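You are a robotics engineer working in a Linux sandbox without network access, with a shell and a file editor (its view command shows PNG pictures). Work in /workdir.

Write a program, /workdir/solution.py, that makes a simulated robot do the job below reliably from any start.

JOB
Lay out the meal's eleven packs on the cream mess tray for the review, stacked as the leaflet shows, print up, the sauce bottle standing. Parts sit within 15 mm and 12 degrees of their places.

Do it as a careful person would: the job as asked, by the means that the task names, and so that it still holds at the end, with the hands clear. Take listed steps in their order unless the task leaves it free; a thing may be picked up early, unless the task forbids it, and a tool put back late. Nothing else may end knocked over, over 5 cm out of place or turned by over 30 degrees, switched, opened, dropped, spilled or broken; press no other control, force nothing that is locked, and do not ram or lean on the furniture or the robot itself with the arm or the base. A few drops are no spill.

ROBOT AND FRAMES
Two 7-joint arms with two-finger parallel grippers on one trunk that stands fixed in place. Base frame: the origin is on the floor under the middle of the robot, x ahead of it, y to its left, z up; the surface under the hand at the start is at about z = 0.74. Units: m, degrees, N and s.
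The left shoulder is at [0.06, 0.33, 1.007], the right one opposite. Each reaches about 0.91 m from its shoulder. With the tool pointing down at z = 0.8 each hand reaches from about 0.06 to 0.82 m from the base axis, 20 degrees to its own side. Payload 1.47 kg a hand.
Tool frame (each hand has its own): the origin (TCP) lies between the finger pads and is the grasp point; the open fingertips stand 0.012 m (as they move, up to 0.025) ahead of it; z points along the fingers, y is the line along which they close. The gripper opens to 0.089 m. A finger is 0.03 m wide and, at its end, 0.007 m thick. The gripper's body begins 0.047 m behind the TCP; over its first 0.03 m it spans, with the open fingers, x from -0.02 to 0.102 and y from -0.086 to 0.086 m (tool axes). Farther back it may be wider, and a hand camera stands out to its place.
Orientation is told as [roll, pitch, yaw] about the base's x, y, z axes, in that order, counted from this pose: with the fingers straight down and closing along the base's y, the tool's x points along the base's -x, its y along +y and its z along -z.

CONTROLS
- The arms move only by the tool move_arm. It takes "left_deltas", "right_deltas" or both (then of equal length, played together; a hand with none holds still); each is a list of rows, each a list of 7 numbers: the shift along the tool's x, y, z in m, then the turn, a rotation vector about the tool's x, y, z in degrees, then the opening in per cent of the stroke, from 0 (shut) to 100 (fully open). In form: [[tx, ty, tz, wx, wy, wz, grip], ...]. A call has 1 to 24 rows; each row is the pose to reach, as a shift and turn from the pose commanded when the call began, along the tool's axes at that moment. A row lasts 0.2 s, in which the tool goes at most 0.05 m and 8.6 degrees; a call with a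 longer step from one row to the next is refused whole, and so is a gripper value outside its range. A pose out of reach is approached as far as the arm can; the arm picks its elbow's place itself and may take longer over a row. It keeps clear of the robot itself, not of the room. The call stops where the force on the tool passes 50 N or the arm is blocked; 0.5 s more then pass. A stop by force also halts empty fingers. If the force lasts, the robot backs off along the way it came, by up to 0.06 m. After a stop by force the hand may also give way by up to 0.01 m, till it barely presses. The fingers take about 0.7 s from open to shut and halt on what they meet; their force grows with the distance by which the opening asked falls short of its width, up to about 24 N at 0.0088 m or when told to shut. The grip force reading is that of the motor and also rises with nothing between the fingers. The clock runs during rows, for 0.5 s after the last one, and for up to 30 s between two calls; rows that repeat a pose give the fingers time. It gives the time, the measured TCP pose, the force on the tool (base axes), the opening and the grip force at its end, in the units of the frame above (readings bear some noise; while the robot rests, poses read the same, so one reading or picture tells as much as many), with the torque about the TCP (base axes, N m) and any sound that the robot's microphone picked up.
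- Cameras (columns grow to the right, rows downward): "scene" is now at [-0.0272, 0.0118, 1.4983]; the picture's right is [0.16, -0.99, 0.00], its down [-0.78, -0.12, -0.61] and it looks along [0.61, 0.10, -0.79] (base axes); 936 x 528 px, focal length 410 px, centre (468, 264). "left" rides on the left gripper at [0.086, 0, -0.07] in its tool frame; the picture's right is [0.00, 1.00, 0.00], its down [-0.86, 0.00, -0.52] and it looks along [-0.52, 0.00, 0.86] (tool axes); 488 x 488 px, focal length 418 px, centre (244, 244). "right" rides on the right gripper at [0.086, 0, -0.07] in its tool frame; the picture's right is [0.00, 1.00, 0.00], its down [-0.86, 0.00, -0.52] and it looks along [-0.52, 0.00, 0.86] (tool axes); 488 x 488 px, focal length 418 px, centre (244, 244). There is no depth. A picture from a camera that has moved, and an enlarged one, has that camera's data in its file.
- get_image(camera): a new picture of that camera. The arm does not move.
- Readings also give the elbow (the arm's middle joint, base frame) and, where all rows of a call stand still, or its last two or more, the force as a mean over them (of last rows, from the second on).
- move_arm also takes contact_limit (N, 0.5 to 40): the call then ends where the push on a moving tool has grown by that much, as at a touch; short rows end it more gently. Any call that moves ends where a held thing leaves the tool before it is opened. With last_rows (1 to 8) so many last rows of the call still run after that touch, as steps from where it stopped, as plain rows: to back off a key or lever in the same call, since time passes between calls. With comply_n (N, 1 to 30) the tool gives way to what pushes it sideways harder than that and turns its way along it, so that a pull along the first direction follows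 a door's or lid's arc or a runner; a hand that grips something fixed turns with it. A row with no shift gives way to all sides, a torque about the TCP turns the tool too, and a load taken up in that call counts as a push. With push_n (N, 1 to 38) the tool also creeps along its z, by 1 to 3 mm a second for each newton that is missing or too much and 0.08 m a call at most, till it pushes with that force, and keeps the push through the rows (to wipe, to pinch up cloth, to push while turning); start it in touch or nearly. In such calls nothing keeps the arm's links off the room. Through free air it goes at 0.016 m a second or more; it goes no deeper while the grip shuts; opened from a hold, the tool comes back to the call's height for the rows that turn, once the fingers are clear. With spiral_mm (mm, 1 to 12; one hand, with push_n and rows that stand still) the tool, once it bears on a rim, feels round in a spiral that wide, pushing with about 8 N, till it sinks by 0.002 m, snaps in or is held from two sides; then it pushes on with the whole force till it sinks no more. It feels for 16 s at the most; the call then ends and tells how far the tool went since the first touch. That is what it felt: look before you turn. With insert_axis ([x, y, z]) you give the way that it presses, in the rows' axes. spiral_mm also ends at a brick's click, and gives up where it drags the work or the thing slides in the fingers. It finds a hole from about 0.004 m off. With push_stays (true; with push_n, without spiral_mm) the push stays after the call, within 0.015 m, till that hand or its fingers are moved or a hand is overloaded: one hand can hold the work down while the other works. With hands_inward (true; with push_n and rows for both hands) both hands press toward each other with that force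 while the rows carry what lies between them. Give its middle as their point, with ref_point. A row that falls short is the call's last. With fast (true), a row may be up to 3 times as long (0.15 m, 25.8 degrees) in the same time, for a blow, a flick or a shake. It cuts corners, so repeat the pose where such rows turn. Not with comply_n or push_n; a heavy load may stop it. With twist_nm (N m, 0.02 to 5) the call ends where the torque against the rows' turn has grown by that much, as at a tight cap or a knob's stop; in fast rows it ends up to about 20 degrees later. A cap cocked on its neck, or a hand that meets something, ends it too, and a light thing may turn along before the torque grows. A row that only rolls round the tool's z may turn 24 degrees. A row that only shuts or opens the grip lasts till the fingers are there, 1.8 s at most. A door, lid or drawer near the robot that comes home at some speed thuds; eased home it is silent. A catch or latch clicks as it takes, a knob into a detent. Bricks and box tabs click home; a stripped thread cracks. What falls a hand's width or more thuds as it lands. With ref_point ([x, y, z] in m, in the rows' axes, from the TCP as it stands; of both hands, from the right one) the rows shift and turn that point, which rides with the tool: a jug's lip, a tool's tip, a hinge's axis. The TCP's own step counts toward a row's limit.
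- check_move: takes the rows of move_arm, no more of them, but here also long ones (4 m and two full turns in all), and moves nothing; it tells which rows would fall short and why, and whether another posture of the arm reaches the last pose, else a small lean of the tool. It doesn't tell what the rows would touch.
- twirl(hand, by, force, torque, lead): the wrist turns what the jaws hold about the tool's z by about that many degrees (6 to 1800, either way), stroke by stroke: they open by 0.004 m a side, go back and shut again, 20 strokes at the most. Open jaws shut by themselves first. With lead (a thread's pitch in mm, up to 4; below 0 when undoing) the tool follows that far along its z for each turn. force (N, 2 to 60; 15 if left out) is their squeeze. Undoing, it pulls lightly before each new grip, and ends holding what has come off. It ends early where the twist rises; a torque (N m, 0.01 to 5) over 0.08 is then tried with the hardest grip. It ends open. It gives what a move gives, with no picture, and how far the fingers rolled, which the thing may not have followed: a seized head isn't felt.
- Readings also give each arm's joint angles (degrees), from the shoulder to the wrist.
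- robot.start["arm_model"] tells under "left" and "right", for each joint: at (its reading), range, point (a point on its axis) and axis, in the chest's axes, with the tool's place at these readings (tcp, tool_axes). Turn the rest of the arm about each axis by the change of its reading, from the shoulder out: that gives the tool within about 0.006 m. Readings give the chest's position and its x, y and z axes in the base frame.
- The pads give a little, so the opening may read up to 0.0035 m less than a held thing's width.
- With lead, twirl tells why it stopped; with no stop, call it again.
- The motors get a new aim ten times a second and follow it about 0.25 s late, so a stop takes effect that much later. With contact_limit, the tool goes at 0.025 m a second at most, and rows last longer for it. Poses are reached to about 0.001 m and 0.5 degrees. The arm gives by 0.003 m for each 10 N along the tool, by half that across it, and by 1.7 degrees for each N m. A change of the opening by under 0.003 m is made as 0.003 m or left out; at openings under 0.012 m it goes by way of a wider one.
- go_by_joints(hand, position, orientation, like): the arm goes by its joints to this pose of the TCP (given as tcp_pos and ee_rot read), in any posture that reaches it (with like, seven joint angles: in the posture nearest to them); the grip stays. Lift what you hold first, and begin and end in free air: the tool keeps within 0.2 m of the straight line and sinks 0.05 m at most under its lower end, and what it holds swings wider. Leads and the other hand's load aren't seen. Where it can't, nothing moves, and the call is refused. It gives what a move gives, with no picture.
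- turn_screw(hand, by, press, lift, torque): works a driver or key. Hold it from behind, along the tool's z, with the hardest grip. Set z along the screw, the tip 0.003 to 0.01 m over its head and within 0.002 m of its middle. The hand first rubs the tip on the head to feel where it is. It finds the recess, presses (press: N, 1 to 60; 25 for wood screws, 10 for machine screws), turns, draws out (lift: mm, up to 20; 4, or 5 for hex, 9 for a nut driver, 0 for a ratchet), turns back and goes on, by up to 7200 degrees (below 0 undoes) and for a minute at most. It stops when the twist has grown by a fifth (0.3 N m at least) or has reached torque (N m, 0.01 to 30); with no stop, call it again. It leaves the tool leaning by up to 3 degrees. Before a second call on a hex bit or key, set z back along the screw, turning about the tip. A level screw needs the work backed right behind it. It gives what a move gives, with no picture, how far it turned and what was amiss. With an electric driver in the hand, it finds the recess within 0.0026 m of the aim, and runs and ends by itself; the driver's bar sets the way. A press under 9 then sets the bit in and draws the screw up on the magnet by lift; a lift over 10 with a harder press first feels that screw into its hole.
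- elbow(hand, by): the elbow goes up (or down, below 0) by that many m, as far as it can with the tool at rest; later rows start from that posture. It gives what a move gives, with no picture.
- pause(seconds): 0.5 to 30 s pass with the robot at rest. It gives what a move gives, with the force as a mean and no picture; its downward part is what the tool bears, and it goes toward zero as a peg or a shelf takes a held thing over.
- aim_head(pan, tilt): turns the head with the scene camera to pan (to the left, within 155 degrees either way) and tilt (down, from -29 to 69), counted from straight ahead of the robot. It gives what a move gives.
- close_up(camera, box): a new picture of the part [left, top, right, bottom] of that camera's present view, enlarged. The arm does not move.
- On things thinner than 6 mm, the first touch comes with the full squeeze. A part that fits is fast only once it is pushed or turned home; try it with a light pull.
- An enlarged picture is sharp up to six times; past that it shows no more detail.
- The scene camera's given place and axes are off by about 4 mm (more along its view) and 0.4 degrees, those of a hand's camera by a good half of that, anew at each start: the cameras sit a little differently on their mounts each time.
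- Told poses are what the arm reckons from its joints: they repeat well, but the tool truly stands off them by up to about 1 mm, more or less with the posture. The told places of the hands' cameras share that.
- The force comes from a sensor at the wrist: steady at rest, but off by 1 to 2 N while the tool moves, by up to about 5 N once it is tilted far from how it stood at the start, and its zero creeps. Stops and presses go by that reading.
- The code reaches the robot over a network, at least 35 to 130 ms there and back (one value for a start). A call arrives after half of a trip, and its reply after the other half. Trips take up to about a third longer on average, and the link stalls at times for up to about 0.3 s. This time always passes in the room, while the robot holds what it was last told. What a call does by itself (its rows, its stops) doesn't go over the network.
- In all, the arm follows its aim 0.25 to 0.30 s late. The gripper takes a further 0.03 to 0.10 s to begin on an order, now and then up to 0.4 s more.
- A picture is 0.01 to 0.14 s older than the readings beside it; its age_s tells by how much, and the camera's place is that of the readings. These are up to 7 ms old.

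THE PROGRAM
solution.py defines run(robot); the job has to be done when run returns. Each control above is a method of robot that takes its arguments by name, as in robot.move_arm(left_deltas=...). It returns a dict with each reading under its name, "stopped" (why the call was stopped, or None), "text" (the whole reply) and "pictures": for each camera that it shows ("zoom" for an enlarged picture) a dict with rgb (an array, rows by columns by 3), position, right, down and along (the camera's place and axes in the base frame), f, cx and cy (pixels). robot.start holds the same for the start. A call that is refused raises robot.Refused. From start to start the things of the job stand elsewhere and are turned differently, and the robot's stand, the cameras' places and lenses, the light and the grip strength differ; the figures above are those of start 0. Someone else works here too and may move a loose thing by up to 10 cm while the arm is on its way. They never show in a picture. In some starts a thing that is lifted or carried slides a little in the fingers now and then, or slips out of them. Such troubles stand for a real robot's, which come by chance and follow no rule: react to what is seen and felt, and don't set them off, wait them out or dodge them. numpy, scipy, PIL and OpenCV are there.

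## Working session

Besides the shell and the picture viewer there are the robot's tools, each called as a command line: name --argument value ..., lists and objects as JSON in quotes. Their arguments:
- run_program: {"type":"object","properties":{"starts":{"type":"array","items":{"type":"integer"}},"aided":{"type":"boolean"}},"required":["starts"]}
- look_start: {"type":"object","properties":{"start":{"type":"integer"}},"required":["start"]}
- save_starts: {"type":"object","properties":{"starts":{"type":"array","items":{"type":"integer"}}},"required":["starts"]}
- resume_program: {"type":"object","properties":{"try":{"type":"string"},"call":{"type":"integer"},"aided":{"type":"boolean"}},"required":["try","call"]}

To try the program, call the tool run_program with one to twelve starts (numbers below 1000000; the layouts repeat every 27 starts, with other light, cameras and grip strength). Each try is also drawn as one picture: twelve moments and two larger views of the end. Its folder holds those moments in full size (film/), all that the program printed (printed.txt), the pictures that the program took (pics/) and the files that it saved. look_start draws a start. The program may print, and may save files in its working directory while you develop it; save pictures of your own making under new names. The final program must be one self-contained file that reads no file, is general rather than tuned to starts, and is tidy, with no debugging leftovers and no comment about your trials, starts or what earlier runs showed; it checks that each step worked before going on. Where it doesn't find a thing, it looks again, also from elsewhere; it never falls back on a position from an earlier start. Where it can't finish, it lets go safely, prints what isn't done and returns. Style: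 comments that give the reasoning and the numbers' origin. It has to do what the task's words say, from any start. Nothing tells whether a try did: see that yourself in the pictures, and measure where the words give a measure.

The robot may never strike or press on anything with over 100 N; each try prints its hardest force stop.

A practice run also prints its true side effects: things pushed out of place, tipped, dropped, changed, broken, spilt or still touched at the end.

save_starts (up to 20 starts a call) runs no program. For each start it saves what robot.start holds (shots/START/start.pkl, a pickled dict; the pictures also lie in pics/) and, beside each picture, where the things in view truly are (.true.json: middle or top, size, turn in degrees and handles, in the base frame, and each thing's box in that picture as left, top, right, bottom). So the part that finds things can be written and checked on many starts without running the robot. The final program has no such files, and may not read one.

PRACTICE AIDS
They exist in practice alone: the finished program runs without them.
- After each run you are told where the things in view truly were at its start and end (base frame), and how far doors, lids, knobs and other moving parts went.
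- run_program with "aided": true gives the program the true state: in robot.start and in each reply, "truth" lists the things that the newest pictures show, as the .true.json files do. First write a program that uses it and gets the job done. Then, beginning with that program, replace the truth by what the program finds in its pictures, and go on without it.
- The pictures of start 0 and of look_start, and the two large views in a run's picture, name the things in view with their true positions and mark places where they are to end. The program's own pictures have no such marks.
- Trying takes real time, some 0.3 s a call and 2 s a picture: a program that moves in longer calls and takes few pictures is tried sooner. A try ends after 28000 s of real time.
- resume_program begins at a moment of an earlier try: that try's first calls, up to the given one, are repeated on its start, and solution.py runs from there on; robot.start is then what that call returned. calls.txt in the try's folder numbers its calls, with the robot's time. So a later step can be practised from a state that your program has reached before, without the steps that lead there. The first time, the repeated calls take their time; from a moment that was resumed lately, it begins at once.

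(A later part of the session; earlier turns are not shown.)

```bash
cd /workdir/dev; cat harness.py; cat truthlib.py; cat common.py; cat t_leaf.py
```

```text
# ======================= development harness (not part of the solution) =======================
import pickle, time, traceback
class Tap:
    """Counts calls, keeps the truth that came with each picture."""
    def __init__(s, robot):
        s.r = robot; s.start = robot.start; s.Refused = robot.Refused; s.n = 0; s.truth = None; s.shots = []; s.tag = ''; s.time = 0
        s.log = open('log.txt', 'w'); s.world = None; s.spent = {}; s.t0 = time.time(); s.last = robot.start
    def __getattr__(s, k):
        def call(**kw):
            s.n += 1
            t0 = time.time(); o = getattr(s.r, k)(**kw); s.spent[k] = s.spent.get(k, 0) + time.time() - t0; s.time = o.get('time', s.time)
            if o.get('pictures'):
                s.truth = o.get('truth')
                for c, p in o['pictures'].items():
                    s.shots.append(dict(n=s.n, cam=c, of=kw.get('camera'), tag=s.tag, truth=s.truth, at=dict(s.world.at),
                                        hands={h: (s.last[h + '_tcp_pos'], s.last[h + '_ee_rot'], s.last[h + '_grip_width']) for h in ('left', 'right')}))
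            if k == 'check_move' and 'short' in o['text']: s.note('  check ' + o['text'][:160])
            if k == 'elbow': s.note('  ' + o['text'].split('\n')[0][:80] + str(o[kw['hand'] + '_elbow']) + str(o[kw['hand'] + '_joint angles']))
            if k == 'move_arm':
                s.last = o; h = 'left' if 'left_deltas' in kw else 'right'
                s.note(f"  move {h[0]} {len(kw[h + '_deltas'])} {({a: b for a, b in kw.items() if 'deltas' not in a} or '')} -> {o[h + '_tcp_pos']} {o[h + '_ee_rot']} F{o[h + '_force']} w{o[h + '_grip_width']} j {[round(v) for v in o[h + '_joint angles'][4:]]} {o['stopped'] or ''} {o.get('sound') or ''}")
                extra = [l for l in o['text'].split('\n') if 'sound' in l or 'heard' in l]
                if extra: s.note('    ' + ' '.join(extra)[:200])
            return o
        return call
    def note(s, t):
        s.log.write(f'{s.n} t{s.time} {t}\n'); s.log.flush()
def run(robot):
    tap = Tap(robot); job = Job(tap); tap.world = job.world; brief = []
    if TRUE_EYES: job.eyes = TruthEyes(tap, job.world)
    def wrapped(k):
        f = getattr(job, k)
        def g(name, plan, *a):
            tap.tag = k + ' ' + name
            lean, tw = lean_and_twist(plan.goal @ plan.grip.tool)
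            tap.note(f'{k} {name} {plan.arm.side} cost {plan.cost:.1f} grip {plan.grip.cost:.1f} width {plan.grip.width:.3f}')
            brief.append(f'{name[:3]}:{k[:3]}')
            try: return f(name, plan, *a)
            except Setback as e:
                tap.note(f'SETBACK {e}'); brief.append('!'); raise
        setattr(job, k, g)
    for k in ACTIONS: wrapped(k)
    survey = job.eyes.survey
    def surveyed(*a, **k):
        r = survey(*a, **k); n = tap.tag.split()[-1] if tap.tag else None
        if n and n in job.world.at:
            o = inv(job.world.goal(n)) @ job.world.at[n]
            t = '(%.0f %.0f %.0f/%.0f)' % (*(o[:3, 3] * 1e3), job.world.error(n)[1]); tap.note('RESULT ' + n + t)
            if not job.in_place(n, (.005, 4)): brief.append(t)
        return r
    job.eyes.survey = surveyed
    try: job.run()
    except Exception: print(traceback.format_exc()[-700:])
    tap.note('SPENT %s total %.0f' % ({k: round(v) for k, v in tap.spent.items()}, time.time() - tap.t0))
    pickle.dump(tap.shots, open('shots.pkl', 'wb'))
    print(' '.join(b for b in brief))
class TruthEyes:
    def __init__(s, robot, world): s.robot, s.world = robot, world; s.aimed = False
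    def take(s, names=None):
        at = from_truth(s.robot.truth, s.world.at); seen = {true_name(t) for t in s.robot.truth}
        for n, T in at.items():
            if names and n not in names: continue
            if n in s.world.at and apart(T, s.world.at[n])[0] > .006 and not s.robot.tag.endswith(n):
                s.robot.note(f'MOVED {n} {T[:3, 3] - s.world.at[n][:3, 3]}'); print('MOVED', s.robot.n, n, np.round(T[:3, 3] - s.world.at[n][:3, 3], 3), s.robot.tag)
            s.world.at[n] = T
        return seen
    def zoom(s, pts):
        p = s.scene; cam = pose(p['position'], np.array([p['right'], p['down'], p['along']]).T)
        l = carry(inv(cam), pts); uv = np.array([p['cx'], p['cy']]) + p['f'] * l[:, :2] / l[:, 2:]
        return s.robot.close_up(camera='scene', box=[int(v) for v in (*np.maximum(uv.min(0), 0), *np.minimum(uv.max(0), (936, 528)))])
    def zoom_tray(s): return s.zoom(carry(s.world.at['tray'] @ pose(Z * .035), corners((.42, .27, .07))))
    def survey(s):
        if not s.aimed:
            s.robot.aim_head(pan=0, tilt=48); s.aimed = True
            s.scene = s.robot.get_image(camera='scene')['pictures']['scene']; s.take()
            g = find_leaflet(s.scene)[0]; s.world.at['leaflet'] = level(g[0], g[1], TABLE, g[2])
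        s.zoom(np.array([(.38, .56, .74), (.38, -.45, .74), (.96, 0, .82)])); s.take()
        s.zoom_tray(); s.take()
    def look_closely(s, arm, name):
        s.robot.get_image(camera=arm.side); before = s.world.at[name]; seen = s.take()
        if apart(before, s.world.at[name])[0] > .006: print('MOVED', s.robot.n, name, np.round(s.world.at[name][:3, 3] - before[:3, 3], 3), 'on the way')
        return True
    def look_at_load(s, arm, name, tool):
        s.zoom_tray(); held = arm.pose @ inv(tool)
        for t in s.robot.truth:
            if true_name(t) == name:
                d = carry(inv(held), t['centre']) * 1e3; dt = t['tilt'] - np.degrees(np.arccos(held[2, 2]))
                s.robot.note(f'HELD {name} {d.round(1)} tilt {dt:.0f}')
                if np.linalg.norm(d) > 3 or abs(dt) > 3: print('SLID', s.robot.n, name, d.round(0), round(dt))
        s.take(['tray']); return tool
ACTIONS = ('lay', 'shift', 'set_down', 'slide')
TRUE_NAMES={'mess tray':'tray','stew carton':'stew','heater sleeve':'heater','raisin pouch':'raisins','cake pouch':'cake','sundries pack':'sundries','cracker pouch':'cracker','jam pouch':'jam','mint roll':'mints','orange drink sachet':'sachet','match box':'matches','mini sauce bottle':'bottle','layout leaflet':'leaflet'}
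def true_name(t): return TRUE_NAMES.get(t['name']) or ('big rack' if t['size'][0]>.1 else 'small rack')
def from_truth(things,old=None):
    T={true_name(t):t for t in things}; at=dict(old or {})
    for n,t in T.items():
        x,y,z=t['centre']
        if n=='tray': at[n]=level(x,y,TABLE,t['yaw'])
        elif n in RACKS: at[n]=level(x,y,TABLE,t['yaw']+(180 if n=='big rack' else 0))
    for rn,rack in RACKS.items():
        first=list(rack.slots)[0]
        if rn not in at and first in T:
            at[rn]=level(*T[first]['centre'][:2],TABLE,T[first]['yaw']+(180 if rn=='big rack' else 0))@pose((-rack.slots[first][0],0,0))
    for n,t in T.items():
        if n not in PACKS: continue
        rn=[r for r in RACKS if n in RACKS[r].slots]
        if rn and t['tilt']>80 and t['tilt']<100 and rn[0] in at:
            at[n]=pose(t['centre'],(at[rn[0]]@slot_pose(rn[0],n))[:3,:3])
        else: at[n]=level(*t['centre'],t['yaw'])@turn(Y,t['tilt'] if t['tilt']>60 else 0)
    return at
import pickle,time,sys,json,glob,os
for f in sorted(glob.glob('/workdir/dev/src/*.py')): exec(compile(open(f).read(),f,'exec'))
exec(open('/workdir/dev/truthlib.py').read())
np.set_printoptions(precision=3,suppress=True,linewidth=170)
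class Rb: pass
def layout(s):
    r=Rb(); r.start=pickle.load(open(f'/workdir/shots/{s}/start.pkl','rb'))
    T=[]
    for c in ['scene','left','right']: T+=json.load(open(f'/workdir/shots/{s}/pics/000_{c}.true.json'))['things']
    w=World(); w.at=from_truth(T); g=json.load(open('/workdir/dev/leaflets.json'))[str(s%27)]; w.at['leaflet']=level(g[0],g[1],TABLE,g[2])
    return r,w
def loadpic(p):
    d=json.load(open(p[:-4]+'.json')); d['rgb']=cv2.imread(p)[...,::-1].copy(); return d
def proj(pic,P):
    cam=pose(pic['position'],np.array([pic['right'],pic['down'],pic['along']]).T)
    l=(np.asarray(P)-cam[:3,3])@cam[:3,:3]; return np.array([pic['cx'],pic['cy']])+pic['f']*l[...,:2]/l[...,2:]
def rectify(pic,T,z,w,h,k=4000):
    """image of the plane z (in frame T), x to the right, y up"""
    xs=(np.arange(int(w*k))+.5)/k-w/2; ys=h/2-(np.arange(int(h*k))+.5)/k
    P=np.stack([*np.meshgrid(xs,ys),np.full((len(ys),len(xs)),z)],-1)
    uv=proj(pic,carry(T,P)).astype(np.float32)-.5
    return cv2.remap(pic['rgb'],uv[...,0],uv[...,1],cv2.INTER_CUBIC)[...,::-1].copy()
exec(open('/workdir/dev/common.py').read())
def loadpic(p):
    d=json.load(open(p[:-4]+'.json')); d['rgb']=cv2.imread(p)[...,::-1].copy(); return d
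def find_leaflet(pic):
    cam=pose(pic['position'],np.array([pic['right'],pic['down'],pic['along']]).T)
    L=np.log(pic['rgb'].astype(np.float32).mean(2)+8)
    def px(P):
        l=(P-cam[:3,3])@cam[:3,:3]; return np.array([pic['cx'],pic['cy']])+pic['f']*l[...,:2]/l[...,2:]
    def samp(I,P):
        u=px(P).astype(int); return I[np.clip(u[...,1],0,I.shape[0]-1),np.clip(u[...,0],0,I.shape[1]-1)]
    w,h=LEAFLET_WIDTH/2,LEAFLET_LENGTH
    s=np.linspace(.05,.95,14)
    def ring(d): return carry(turn(Y,30),[(0,y,z) for y,z in [(-w+2*w*k,-d) for k in s]+[(-w+2*w*k,h+d) for k in s]+[(-w-d,h*k) for k in s]+[(w+d,h*k) for k in s]])
    ink=cv2.GaussianBlur(np.minimum(np.abs(L-cv2.GaussianBlur(L,(0,0),2)),.15),(0,0),3)
    Lb=cv2.GaussianBlur(L,(0,0),.8)
    inside=carry(turn(Y,30),[(0,-w+2*w*a,h*b) for a in s[1::2] for b in s[1::2]])
    def score(G):
        c,sn=np.cos(np.radians(G[:,2]))[:,None],np.sin(np.radians(G[:,2]))[:,None]
        def put(P): return np.stack([G[:,:1]+c*P[:,0]-sn*P[:,1],G[:,1:2]+sn*P[:,0]+c*P[:,1],np.broadcast_to(TABLE+P[:,2],(len(G),len(P)))],-1)
        return np.clip(samp(Lb,put(ring(-.005)))-samp(Lb,put(ring(.006))),-.1,.3).mean(1)+3*samp(ink,put(inside)).mean(1)
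    G=np.array(list(itertools.product(np.arange(.65,1.0,.006),np.arange(-.3,.3,.006),(-6,-3,0,3,6))))
    S=score(G); g=G[S.argmax()]
    return g,S.max(),px(carry(level(g[0],g[1],TABLE,g[2]),ring(0)))
if __name__=='__main__':
    out={}; ims=[]
    for s in range(27):
        pic=loadpic(f'/workdir/shots/{s}/pics/000_scene.png'); g,sc,uv=find_leaflet(pic); out[s]=g.tolist(); print(s,g,'%.2f'%sc,end='; ')
        im=pic['rgb'][...,::-1].copy()
        for p in uv: cv2.circle(im,tuple(int(v) for v in p),2,(0,0,255),-1)
        ims.append(im[40:260,340:700])
    json.dump(out,open('/workdir/dev/leaflets.json','w'))
    ims+= [ims[0]*0]*3
    cv2.imwrite('/workdir/dev/v/m.png',cv2.resize(np.vstack([np.hstack(ims[i:i+6]) for i in range(0,30,6)]),None,fx=.7,fy=.7,interpolation=cv2.INTER_AREA))
```

```bash
cd /workdir/dev; cat t_dry.py; cat ik.py; ls /workdir/runs | tail -20; ls /workdir/runs/015_start8 /workdir/runs/015_start8/pics | head -50
```

```text
"""Dry run of the whole job on a kinematic stand-in."""
exec(open('/workdir/dev/common.py').read())
import traceback
exec(open('/workdir/dev/ik.py').read())
class Fake:
    Refused=KeyError
    def __init__(s,start): s.start=start; s.state=dict(start); s.calls=0; s.rows=0; s.arms=None; s.grip=.016; s.expect=None; s.worst=0; s.checks=0; s.ik={h:IK(s,h) for h in ('left','right')}
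    def poses(s,left_deltas,right_deltas):
        h='left' if left_deltas else 'right'; rows=left_deltas or right_deltas; arm=s.arms[h]
        return h,rows,arm,[arm.aim@pose(r[:3],Rotation.from_rotvec(r[3:6],degrees=True).as_matrix()) for r in rows]
    def j7(s,h,P):
        q,_,st=s.ik[h].postures(P); j7=np.unwrap(q[:,6]+q[:,4]*(np.abs(q[:,5])<25)*.5,period=360); j7+=360*np.round((s.state[h+'_joint angles'][6]-j7[0])/360); return j7,st
    def elbow(s,**k): return s.state
    def check_move(s,left_deltas=None,right_deltas=None):
        h,rows,arm,P=s.poses(left_deltas,right_deltas); s.checks+=1; assert len(rows)<=24
        j7,st=s.j7(h,[arm.aim]+P)
        return dict(text='fall short' if np.abs(j7[2:]).max(initial=0)>195 or st.max()>8 else 'ok')
    def move_arm(s,left_deltas=None,right_deltas=None,**kw):
        h,rows,arm,P=s.poses(left_deltas,right_deltas); s.calls+=1; s.rows+=len(rows)
        for A,B in zip([arm.aim]+P,P):
            d,a=apart(A,B); assert d<=.05 and a<=8.6,(d,a)
        j7,st=s.j7(h,[arm.aim]+P)
        T=P[-1]; o=s.state; o[h+'_tcp_pos']=list(T[:3,3]); o[h+'_ee_rot']=list(Rotation.from_matrix(T[:3,:3]@TOOL_DOWN).as_euler('xyz',degrees=True))
        o[h+'_joint angles']=[0]*6+[j7[-1]]; w=rows[-1][6]*.00089; o[h+'_grip_width']=w if w>0 else s.grip
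        o['stopped']='touch' if kw.get('contact_limit')==3.0 and s.k=='slide' else None
        return o
class Eyes:
    def __init__(s,*a): pass
    def look_at_load(s,a,n,t): return t
    def __getattr__(s,k): return lambda *a,**k: True
def dry(s,jog=None):
    r,w=layout(s); f=Fake(r.start); job=Job(f); job.world.at.update(w.at); f.arms={a.side:a for a in job.arms}; out=[]
    if jog: jog(job.world)
    for k in ('lay','shift','set_down','slide'):
        def g(name,plan,*a,k=k,fn=getattr(job,k)):
            f.k=k; f.grip=min(plan.grip.width,.085); out.append('%s%s%s%.1f'%(name[:2]+':','' if k in('lay','set_down') else k+'-',plan.arm.side[0],plan.cost)); return fn(name,plan,*a)
        setattr(job,k,g)
    t0=time.time()
    try: job.run()
    except Exception: print(traceback.format_exc()[-600:])
    print(s,' '.join(out),f.calls,f.checks,'%.0fs'%(time.time()-t0),flush=True)
if __name__=='__main__':
    for s in (map(int,sys.argv[1:]) if sys.argv[1:] else range(27)): dry(s)
class IK:
    """One arm: its kinematics, for planning, and its moves."""

    def __init__(self, robot, side):
        self.robot, self.side = robot, side
        self.sign = 1 if side == "left" else -1
        model = robot.start["arm_model"][side]
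        chest = pose(robot.start["chest position"], np.array(robot.start["chest axes"]).T)
        self.at, self.limits = np.radians(model["at"]), np.array(model["range"])
        self.points = carry(chest, model["point"])
        self.axes = unit(np.array(model["axis"]) @ chest[:3, :3].T)
        self.tool = chest @ pose(model["tcp"], np.array(model["tool_axes"]).T)
        self.shoulder = self.points[0]
        self.read(robot.start)
        self.aim, self.opening = self.pose, self.width

    def read(self, reply):
        angles = Rotation.from_euler("xyz", reply[self.side + "_ee_rot"], degrees=True)
        self.pose = pose(reply[self.side + "_tcp_pos"], angles.as_matrix() @ TOOL_DOWN)
        self.width = reply[self.side + "_grip_width"]
        self.force = np.array(reply[self.side + "_force"])
        self.joints = np.array(reply[self.side + "_joint angles"])
        self.elbow = np.array(reply[self.side + "_elbow"])

    def forward(self, q):
        """Tool poses, joint points and joint axes for rows of joint angles (radians)."""
        T = np.tile(np.eye(4), (len(q), 1, 1))
        points, axes = [], []
        for point, axis, angle in zip(self.points, self.axes, (q - self.at).T):
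            points.append(T[:, :3, :3] @ point + T[:, :3, 3])
            axes.append(T[:, :3, :3] @ axis)
            K = np.cross(np.eye(3), axis)
            step = np.tile(np.eye(4), (len(q), 1, 1))
            step[:, :3, :3] += np.sin(angle)[:, None, None] * K + (1 - np.cos(angle))[:, None, None] * (K @ K)
            step[:, :3, 3] = point - step[:, :3, :3] @ point
            T = T @ step
        return T @ self.tool, np.stack(points, 1), np.stack(axes, 1)

    def postures(self, poses):
        """Joint angles for each tool pose with the elbow up, the joints' points, and the strain:
        0 well within reach, 1 at the last 9 mm of it or near a joint's stop, more beyond."""
        poses = np.asarray(poses)
        wrist = poses[:, :3, 3] - 0.2 * poses[:, :3, 2] - self.shoulder
        q = np.tile(np.radians([0.0, 5, 0, 105, 0, 65, 0]), (len(poses), 1))
        q[:, 0] = -self.sign * np.arctan2(wrist[:, 1], wrist[:, 0])
        T, _, axes = self.forward(q)
        off = poses[:, :3, :3] @ T[:, :3, :3].transpose(0, 2, 1)
        q[:, 6] = np.arctan2(off[:, 1, 0] - off[:, 0, 1], off[:, 0, 0] + off[:, 1, 1]) * np.sign(axes[:, 6, 2])
        for _ in range(22):
            T, points, axes = self.forward(q)
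            miss = np.c_[poses[:, :3, 3] - T[:, :3, 3], 0.25 * Rotation.from_matrix(
                poses[:, :3, :3] @ T[:, :3, :3].transpose(0, 2, 1)).as_rotvec()]
            J = np.concatenate([np.cross(axes, T[:, None, :3, 3] - points), 0.25 * axes], 2)
            back = J @ np.linalg.inv(J.transpose(0, 2, 1) @ J + 2e-4 * np.eye(6))
            # The spare joint is spent on keeping the two rolls of the arm small.
            ease = -0.3 * (q * (0, 0, 1, 0, 0.5, 0, 0))[..., None]
            step = (ease + back @ (miss[..., None] - J.transpose(0, 2, 1) @ ease))[..., 0]
            q = q + step / np.maximum(1, np.abs(step).max(1, keepdims=True) / 0.5)
            q[:, 3] = np.maximum(q[:, 3], np.radians(26))  # the elbow is straight at 23 degrees
        q = wrap(np.degrees(q))
        stretch = np.linalg.norm(points[:, 5] - self.shoulder, axis=1)  # 0.649 when straight
        to_stop = np.minimum(q - self.limits[:, 0], self.limits[:, 1] - q).min(1)
        strain = np.max([(stretch - 0.60) / 0.04, (45 - to_stop) / 35, np.zeros(len(q))], 0)
        return q, points, np.where(np.linalg.norm(miss, axis=1) < 0.003, strain, 9.0)

007_start28
007_start29
007_start31
007_start35
007_start39
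007_start46
007_start47
007_start50
008_start0
009_start0
010_start0
011_start0
012_start1
013_start1
013_start9
014_start1
015_start19
015_start5
015_start8
015_start9
/workdir/runs/015_start8:
calls.txt
film
film.png
log.txt
pics
printed.txt
shots.pkl
solution.py

/workdir/runs/015_start8/pics:
000_left.json
000_left.png
000_right.json
000_right.png
000_scene.json
000_scene.png
014_scene.json
014_scene.png
015_zoom.json
015_zoom.png
016_zoom.json
016_zoom.png
020_left.json
020_left.png
028_zoom.json
028_zoom.png
038_zoom.json
038_zoom.png
039_zoom.json
039_zoom.png
043_left.json
043_left.png
064_zoom.json
064_zoom.png
065_zoom.json
065_zoom.png
068_left.json
068_left.png
089_zoom.json
089_zoom.png
090_zoom.json
090_zoom.png
093_left.json
093_left.png
113_zoom.json
113_zoom.png
114_zoom.json
114_zoom.png
117_left.json
```

```bash
cd /workdir/runs; cut -c1-210 015_start19/log.txt | grep -n -v "check " | tail -60; python3 - <<'E'
import pickle,numpy as np
np.set_printoptions(precision=4,suppress=True,linewidth=170)
s=pickle.load(open('/workdir/shots/0/start.pkl','rb'))
for h in ('left','right'):
    m=s['arm_model'][h]
    for k,v in m.items(): print(h,k,np.array(v).round(4).tolist() if not isinstance(v,str) else v)
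E
```

```text
1141:1213 t702.2   move l 15  -> [0.39, 0.0601, 0.8368] [0.1, -0.2, 135.2] F[0.3, -0.6, -0.1] w0.0429 j [-5, 40, -2]  
1142:1215 t704.9   move l 4 {'contact_limit': 4} -> [0.3894, 0.0603, 0.7907] [0.1, -0.1, 134.8] F[0.3, -0.3, 0.0] w0.0429 j [-14, 33, 4]  
1143:1216 t706.3   move l 4 {'contact_limit': 3.0} -> [0.3897, 0.061, 0.776] [0.1, -0.1, 134.8] F[0.1, -0.5, 0.4] w0.0429 j [-17, 31, 6]  
1144:1217 t707.7   move l 2  -> [0.3897, 0.0609, 0.7762] [0.1, -0.1, 134.8] F[0.1, -0.5, 0.2] w0.0228 j [-17, 31, 6]  
1145:1218 t708.9   move l 3  -> [0.3899, 0.0609, 0.8057] [0.1, -0.1, 134.8] F[0.4, -0.6, 0.0] w0.0228 j [-11, 35, 2]  
1146:1219 t709.9   move l 2  -> [0.3901, 0.0608, 0.8369] [0.1, -0.1, 134.8] F[0.6, -0.5, -0.1] w0.0228 j [-5, 40, -3]  
1147:1220 t709.9 HELD bottle [ 0.2 -0.   0.5] tilt -0
1148:1221 t711.2   move l 3  -> [0.3897, 0.0605, 0.7915] [0.1, -0.1, 134.8] F[0.2, -0.2, -0.1] w0.0228 j [-14, 33, 4]  
1149:1222 t713.2   move l 7 {'contact_limit': 1.5} -> [0.3904, 0.0602, 0.776] [0.1, -0.1, 134.8] F[-0.1, -0.5, -0.5] w0.0228 j [-18, 31, 8] stopped in row 7 (left hand): the force on the tool changed by as much as w
1150:1223 t714.4   move l 2  -> [0.3904, 0.0602, 0.776] [0.1, -0.1, 134.8] F[0.0, -0.2, 0.0] w0.0337 j [-18, 31, 8]  
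1151:1224 t715.8   move l 4  -> [0.3898, 0.0606, 0.836] [0.0, 0.0, 134.8] F[0.2, -0.3, 0.0] w0.0337 j [-5, 40, -2]  
1152:1226 t719.5   move l 15  -> [0.3175, 0.5602, 1.0404] [0.0, 0.2, -160.1] F[0.2, -0.3, 0.3] w0.0337 j [-2, 76, -20]  
1153:1227 t720.4   time: 720.4[-0.0079, 0.2819, 1.293][-37.6, -26.4, -3.4, 130.1, -1.6, 76.0, -19.9]
1154:1229 t720.4 RESULT bottle(336 -272 -3/0)
1287:1362 t720.4 set_down bottle left cost 0.4 grip 0.4 width 0.023
1288:1363 t740.8   move l 15  -> [0.3903, 0.06, 0.8361] [-0.2, 0.0, 135.2] F[-0.3, -0.5, -0.8] w0.0429 j [-6, 40, -1]  
1289:1365 t743.5   move l 4 {'contact_limit': 4} -> [0.3908, 0.0606, 0.7908] [-0.2, 0.1, 135.3] F[-0.4, -0.5, -0.3] w0.0429 j [-16, 33, 6]  
1290:1366 t744.9   move l 4 {'contact_limit': 3.0} -> [0.3908, 0.0606, 0.7766] [-0.2, 0.1, 135.3] F[-0.1, -0.5, 0.3] w0.0429 j [-19, 31, 8]  
1291:1367 t746.3   move l 2  -> [0.3907, 0.0606, 0.7765] [-0.2, 0.1, 135.2] F[-0.4, -0.2, 0.0] w0.0228 j [-19, 31, 8]  
1292:1368 t747.5   move l 3  -> [0.3907, 0.0606, 0.8066] [-0.2, 0.1, 135.3] F[-0.3, -0.5, -0.3] w0.0228 j [-12, 35, 3]  
1293:1369 t748.5   move l 2  -> [0.3896, 0.0604, 0.8363] [-0.2, 0.1, 135.3] F[0.1, -0.4, -0.3] w0.0228 j [-5, 40, -1]  
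1294:1370 t748.5 HELD bottle [ 0.3 -0.6  1.1] tilt -0
1295:1371 t749.8   move l 3  -> [0.3896, 0.0599, 0.7921] [-0.2, 0.1, 135.2] F[-0.2, -0.8, -0.3] w0.0228 j [-16, 33, 7]  
1296:1372 t751.8   move l 7 {'contact_limit': 1.5} -> [0.3892, 0.06, 0.7765] [-0.2, 0.1, 135.2] F[-0.3, -0.4, 0.0] w0.0228 j [-20, 31, 9] stopped in row 7 (left hand): the force on the tool changed by as much as was
1297:1373 t753.0   move l 2  -> [0.3902, 0.0602, 0.7764] [-0.2, 0.1, 135.2] F[-0.2, -0.4, 0.1] w0.0337 j [-20, 31, 9]  
1298:1374 t754.4   move l 4  -> [0.3893, 0.06, 0.8363] [-0.2, 0.1, 135.3] F[-0.1, 0.0, -0.4] w0.0337 j [-6, 40, -1]  
1299:1376 t758.2   move l 15  -> [0.3208, 0.5612, 1.0392] [0.3, 0.0, -160.0] F[0.0, -0.1, -0.2] w0.0337 j [0, 76, -21]  
1300:1377 t759.2   time: 759.2[0.0, 0.28, 1.294][-40.4, -25.5, -1.0, 129.5, -0.2, 76.0, -21.3]
1301:1379 t759.2 RESULT bottle(338 -272 -3/0)
1434:1512 t759.2 set_down bottle left cost 0.4 grip 0.4 width 0.023
1435:1513 t778.9   move l 15  -> [0.3897, 0.0602, 0.8357] [0.0, -0.1, 136.0] F[0.1, -0.4, -0.1] w0.0429 j [-6, 40, 0]  
1436:1515 t781.7   move l 4 {'contact_limit': 4} -> [0.3893, 0.0603, 0.7913] [0.0, -0.1, 136.1] F[-0.1, -0.4, -0.3] w0.0429 j [-16, 34, 7]  
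1437:1516 t783.1   move l 4 {'contact_limit': 3.0} -> [0.3895, 0.0604, 0.7757] [0.1, -0.1, 136.0] F[0.0, -0.4, 0.0] w0.0429 j [-20, 31, 10]  
1438:1517 t784.5   move l 2  -> [0.3895, 0.0604, 0.7758] [0.0, 0.0, 136.1] F[0.1, -0.2, -0.1] w0.0228 j [-20, 31, 10]  
1439:1518 t785.7   move l 3  -> [0.3894, 0.0602, 0.8059] [0.0, 0.0, 136.0] F[0.0, -0.4, -0.4] w0.0228 j [-13, 36, 5]  
1440:1519 t786.8   move l 2  -> [0.3904, 0.0605, 0.8364] [0.0, 0.1, 134.9] F[0.1, -0.9, -0.4] w0.0228 j [-6, 40, -2]  
1441:1520 t786.8 HELD bottle [ 0.1 -0.8  1. ] tilt -0
1442:1521 t788.0   move l 3  -> [0.3903, 0.0603, 0.7913] [0.0, 0.1, 134.9] F[-0.2, -0.5, -0.8] w0.0228 j [-18, 34, 7]  
1443:1522 t790.1   move l 7 {'contact_limit': 1.5} -> [0.3907, 0.0611, 0.7758] [0.0, 0.1, 134.9] F[0.0, -0.3, 0.6] w0.0228 j [-22, 32, 10] stopped in row 7 (left hand): the force on the tool changed by as much as wa
1444:1523 t791.3   move l 2  -> [0.3907, 0.0611, 0.7758] [0.0, 0.1, 134.9] F[0.2, -0.4, -0.3] w0.0337 j [-22, 32, 10]  
1445:1524 t792.7   move l 4  -> [0.3899, 0.0605, 0.8358] [0.0, 0.1, 134.9] F[0.1, -0.5, -0.2] w0.0337 j [-7, 40, -1]  
1446:1526 t796.5   move l 15  -> [0.3198, 0.5597, 1.0402] [-0.1, -0.4, -160.1] F[-0.2, -0.4, -0.2] w0.0337 j [0, 76, -22]  
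1447:1527 t797.5   time: 797.5[0.003, 0.2751, 1.294][-43.2, -25.6, 1.6, 129.4, 0.5, 76.5, -22.1]
1448:1529 t797.5 RESULT bottle(336 -273 -3/0)
1581:1662 t797.5 set_down bottle left cost 0.4 grip 0.4 width 0.023
1582:1663 t818.0   move l 15  -> [0.3903, 0.0596, 0.8358] [0.1, -0.1, 135.1] F[-0.1, -0.6, -0.2] w0.0429 j [-7, 40, 0]  
1583:1665 t820.7   move l 4 {'contact_limit': 4} -> [0.3909, 0.0611, 0.7908] [0.1, -0.1, 135.2] F[-0.1, -0.3, -0.3] w0.0429 j [-18, 34, 7]  
1584:1666 t822.1   move l 4 {'contact_limit': 3.0} -> [0.3906, 0.0603, 0.7761] [0.1, 0.0, 135.2] F[0.2, -0.6, 0.3] w0.0429 j [-23, 32, 11]  
1585:1667 t823.5   move l 2  -> [0.3908, 0.0605, 0.776] [0.1, 0.0, 135.2] F[0.2, -0.2, -0.1] w0.0228 j [-23, 32, 11]  
1586:1668 t824.9   move l 3  -> [0.3911, 0.0608, 0.806] [0.1, 0.0, 135.2] F[0.2, -0.1, -0.3] w0.0228 j [-15, 36, 5]  
1587:1669 t825.9   move l 2  -> [0.3899, 0.0591, 0.8367] [0.0, -0.1, 135.2] F[0.3, -0.3, -0.6] w0.0228 j [-7, 40, 0]  
1588:1670 t825.9 HELD bottle [-0.1 -0.   0.7] tilt -0
1589:1671 t827.2   move l 3  -> [0.3894, 0.0591, 0.7921] [0.1, 0.0, 135.2] F[0.4, -0.7, -0.1] w0.0228 j [-19, 34, 8]  
1590:1672 t829.2   move l 7 {'contact_limit': 1.5} -> [0.3901, 0.0592, 0.776] [0.0, 0.0, 135.2] F[-0.2, -0.3, 0.2] w0.0228 j [-23, 32, 11] stopped in row 7 (left hand): the force on the tool changed by as much as wa
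1591:1673 t830.5   move l 2  -> [0.3901, 0.0592, 0.776] [0.0, 0.0, 135.2] F[0.0, -0.4, 0.1] w0.0337 j [-23, 32, 11]  
1592:1674 t831.9   move l 4  -> [0.3894, 0.0596, 0.8353] [0.0, 0.0, 135.2] F[0.1, -0.4, 0.1] w0.0337 j [-7, 40, 0]  
1593:1676 t835.7   move l 15  -> [0.3218, 0.5607, 1.0404] [-0.3, -0.1, -160.0] F[0.1, -0.5, 0.2] w0.0337 j [1, 76, -22]  
1594:1677 t836.6   time: 836.6[0.005, 0.2741, 1.294][-44.1, -25.5, 2.5, 129.3, 0.8, 76.1, -22.2]
1595:1679 t836.6 RESULT bottle(337 -272 -3/0)
1596:1679 t836.6 SPENT {'check_move': 2464, 'move_arm': 791, 'elbow': 35, 'aim_head': 1, 'get_image': 33, 'close_up': 105} total 3520
left at [33.51, -10.96, -26.66, 121.49, -5.24, 68.38, -170.78]
left range [[-175.0, 175.0], [-116.0, 118.0], [-175.0, 175.0], [-3.0, 181.0], [-175.0, 175.0], [-95.0, 178.0], [-175.0, 175.0]]
left point [[0.06, 0.33, 0.0], [0.06, 0.33, 0.0], [0.0136, 0.3607, 0.2877], [0.065, 0.355, 0.2966], [0.4085, 0.3065, 0.2423], [0.4085, 0.3065, 0.2423], [0.4836, 0.2943, 0.1453]]
left axis [[0.0, 0.0, -1.0], [0.5521, 0.8338, 0.0], [0.1585, -0.1049, -0.9818], [0.126, 0.9884, -0.0853], [-0.9179, 0.1488, 0.368], [0.1599, 0.9871, -0.0004], [-0.0005, 0.0005, 1.0]]Traceback (most recent call last):
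  File "<stdin>", line 6, in <module>
numpy._core._exceptions._UFuncOutputCastingError: Cannot cast ufunc 'multiply' output from dtype('float64') to dtype('bool') with casting rule 'same_kind'
```

```bash
cd /workdir/runs; grep -n "SETBACK\|time:\|RESULT\| cost " 015_start19/log.txt | cut -c1-170 | head -70; grep "check " 015_start19/log.txt | cut -d' ' -f5- | cut -c1-160 | sed 's/[0-9]\+/N/g' | sort | uniq -c | sort -rn | head
```

```text
4:5 t8.7   time: 8.7[-0.0399, 0.3291, 1.2871][-12.7, -28.6, -23.1, 129.6, -11.0, 77.1, -10.8]
8:10 t17.2   time: 17.2[-0.0671, -0.3812, 1.2711][-171.7, 34.7, 141.7, 128.6, -20.7, 80.6, -1.1]
9:15 t18.4 lay cracker left cost 0.7 grip 0.0 width 0.016
23:31 t53.6   time: 53.6[0.035, 0.239, 1.2892][115.5, 27.8, -161.6, 129.8, 8.9, 76.9, -29.8]
24:33 t53.6 RESULT cracker(-6 1 0/0)
25:34 t53.6 lay sachet left cost 0.9 grip 0.0 width 0.008
32:41 t69.6 SETBACK the arm fell short
38:49 t85.2   time: 85.2[-0.078, 0.414, 1.2571][18.3, -39.5, -43.9, 127.5, -26.6, 84.1, 4.5]
39:51 t85.2 RESULT sachet(-21 -313 40/90)
40:52 t85.2 lay sachet left cost 0.7 grip 0.0 width 0.008
54:68 t118.6   time: 118.6[0.0278, 0.2501, 1.2921][120.3, 26.5, -165.3, 129.2, 6.7, 76.7, -28.0]
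55:70 t118.6 RESULT sachet(-5 -0 0/0)
56:71 t118.6 lay stew right cost 0.3 grip 0.0 width 0.021
70:87 t153.1   time: 153.1[-0.087, -0.4452, 1.2382][-153.9, 45.2, 132.4, 127.3, -31.9, 87.4, 10.0]
71:89 t153.1 RESULT stew(-2 -0 -0/0)
72:90 t153.1 lay heater right cost 0.3 grip 0.0 width 0.008
86:106 t184.2   time: 184.2[0.0621, -0.4611, 1.274][67.4, -24.8, -86.5, 102.2, 154.9, -80.4, -174.4]
87:108 t184.2 RESULT heater(2 0 0/0)
88:109 t184.2 lay cake right cost 0.1 grip 0.0 width 0.014
95:116 t196.0 SETBACK the arm fell short
101:124 t207.5   time: 207.5[0.062, -0.471, 1.269][69.0, -27.2, -85.8, 101.8, 152.6, -81.7, -172.0]
102:126 t207.5 RESULT cake(-105 210 23/90)
108:132 t207.5 lay cake right cost 0.5 grip 0.0 width 0.014
115:139 t221.6 SETBACK the arm fell short
121:147 t236.1   time: 236.1[0.0669, -0.459, 1.2749][69.1, -23.9, -88.9, 101.2, 155.9, -80.5, -175.4]
122:149 t236.1 RESULT cake(-108 212 23/90)
147:174 t236.1 lay cake right cost 1.7 grip 1.6 width 0.014
160:189 t267.4   time: 267.4[0.0619, -0.462, 1.274][67.7, -25.2, -86.3, 102.1, 154.4, -80.8, -173.6]
161:191 t267.4 RESULT cake(21 0 0/0)
162:192 t267.4 slide cake right cost 0.0 grip 0.0 width 0.044
169:201 t285.1   time: 285.1[0.058, -0.476, 1.2672][68.4, -28.7, -84.3, 102.9, 151.2, -81.4, -170.5]
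170:203 t285.1 RESULT cake(0 0 0/0)
243:276 t285.1 shift raisins right cost 1.7 grip 1.7 width 0.014
252:287 t309.7   time: 309.7[0.0601, -0.4692, 1.27][67.7, -27.0, -84.5, 102.5, 152.6, -81.1, -171.7]
253:289 t309.7 RESULT raisins(-121 117 23/90)
254:290 t309.7 lay raisins right cost 1.2 grip 0.8 width 0.014
267:305 t338.9   time: 338.9[0.0629, -0.466, 1.2719][68.4, -26.0, -86.5, 101.8, 153.9, -81.0, -173.3]
268:307 t338.9 RESULT raisins(21 -2 0/0)
269:308 t338.9 slide raisins right cost 0.0 grip 0.0 width 0.044
276:317 t355.6   time: 355.6[0.063, -0.4611, 1.2738][67.6, -24.6, -87.5, 102.5, 155.3, -79.7, -175.2]
277:319 t355.6 RESULT raisins(1 0 0/0)
330:372 t355.6 lay sundries right cost 2.5 grip 2.4 width 0.012
343:387 t389.9   time: 389.9[0.0589, -0.4681, 1.2709][67.4, -26.8, -84.7, 102.7, 153.0, -81.3, -171.8]
344:389 t389.9 RESULT sundries(-8 1 0/2)
345:390 t389.9 slide sundries right cost 0.0 grip 0.0 width 0.056
352:399 t406.9   time: 406.9[0.0588, -0.4751, 1.2671][68.5, -28.4, -84.6, 102.6, 151.5, -81.2, -171.2]
353:401 t406.9 RESULT sundries(-1 -1 0/1)
354:402 t406.9 set_down matches left cost 4.1 grip 2.6 width 0.036
361:410 t423.0   time: 423.0[0.3531, 0.301, 1.051][175.4, -81.5, -89.3, 74.6, -120.4, 82.6, 76.7]
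363:411 t423.8 SETBACK the arm fell short
369:419 t438.7   time: 438.7[-0.065, 0.3859, 1.2709][10.0, -34.6, -39.5, 128.1, -21.6, 80.6, -0.7]
370:421 t438.7 RESULT matches(-185 -416 -11/21)
371:422 t438.7 set_down matches left cost 4.2 grip 2.6 width 0.036
384:437 t468.3   time: 468.3[-0.0312, 0.3131, 1.2902][-20.0, -27.6, -17.4, 130.1, -8.1, 76.5, -13.6]
385:439 t468.3 RESULT matches(-2 1 0/0)
394:448 t468.3 set_down mints left cost 0.6 grip 0.6 width 0.018
407:463 t494.6   time: 494.6[-0.024, 0.306, 1.2918][-24.3, -26.7, -13.9, 129.6, -6.3, 76.6, -15.3]
408:465 t494.6 RESULT mints(-0 0 0/0)
409:466 t494.6 set_down jam left cost 2.0 grip 1.8 width 0.050
422:481 t522.7   time: 522.7[-0.02, 0.303, 1.2922][-26.4, -26.4, -12.2, 129.2, -5.6, 76.7, -16.2]
423:483 t522.7 RESULT jam(-0 1 0/0)
552:612 t522.7 set_down bottle left cost 0.7 grip 0.7 width 0.023
565:627 t560.4   time: 560.4[-0.0151, 0.2921, 1.2929][-32.1, -26.4, -7.9, 129.8, -3.5, 76.3, -18.5]
566:629 t560.4 RESULT bottle(335 -272 -3/0)
699:762 t560.4 set_down bottle left cost 0.4 grip 0.4 width 0.023
712:777 t602.0   time: 602.0[-0.016, 0.292, 1.292][-31.9, -26.6, -8.1, 130.2, -3.7, 75.9, -18.3]
713:779 t602.0 RESULT bottle(337 -272 -3/0)
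846:912 t602.0 set_down bottle left cost 0.4 grip 0.4 width 0.023
859:927 t642.4   time: 642.4[-0.0121, 0.289, 1.2931][-33.7, -26.2, -6.2, 129.8, -3.0, 76.1, -18.6]
860:929 t642.4 RESULT bottle(337 -272 -3/0)
    171 check right hand would fall short: row N, N, N, N, N, N, N, N, N, N, N, N, N, N, N, N, N, N, N (row N: joint N at its end (N is at the shoulder);
    131 check right hand would fall short: row N, N, N, N, N, N, N, N, N, N, N, N, N, N, N (row N: joint N at its end (N is at the shoulder); short by N
     85 check right hand would fall short: row N, N, N, N, N, N, N, N, N, N, N, N, N, N, N, N (row N: joint N, N at its end (N is at the shoulder); short
     85 check right hand would fall short: row N, N, N, N, N, N, N, N, N, N, N (row N: joint N, N at its end (N is at the shoulder); short by N.N m and N
     64 check right hand would fall short: row N, N, N, N, N, N, N, N, N, N, N, N (row N: joint N, N at its end (N is at the shoulder); short by N.N m an
     40 check right hand would fall short: row N, N, N, N, N, N, N, N, N, N, N, N, N, N, N, N (row N: joint N at its end (N is at the shoulder); short by
     39 check right hand would fall short: row N, N, N, N, N, N, N, N, N, N, N (row N: joint N at its end (N is at the shoulder); short by N.N m and N.N d
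     38 check right hand would fall short: row N, N, N, N, N, N, N, N, N, N, N, N, N (row N: joint N at its end (N is at the shoulder); short by N.N m a
     35 check right hand would fall short: row N, N, N, N, N, N, N, N, N, N, N, N (row N: joint N at its end (N is at the shoulder); short by N.N m and N
     32 check right hand would fall short: row N, N, N, N, N, N, N, N, N, N, N (row N: joint N, N at its end (N is at the shoulder); short by N.N m and N.
```

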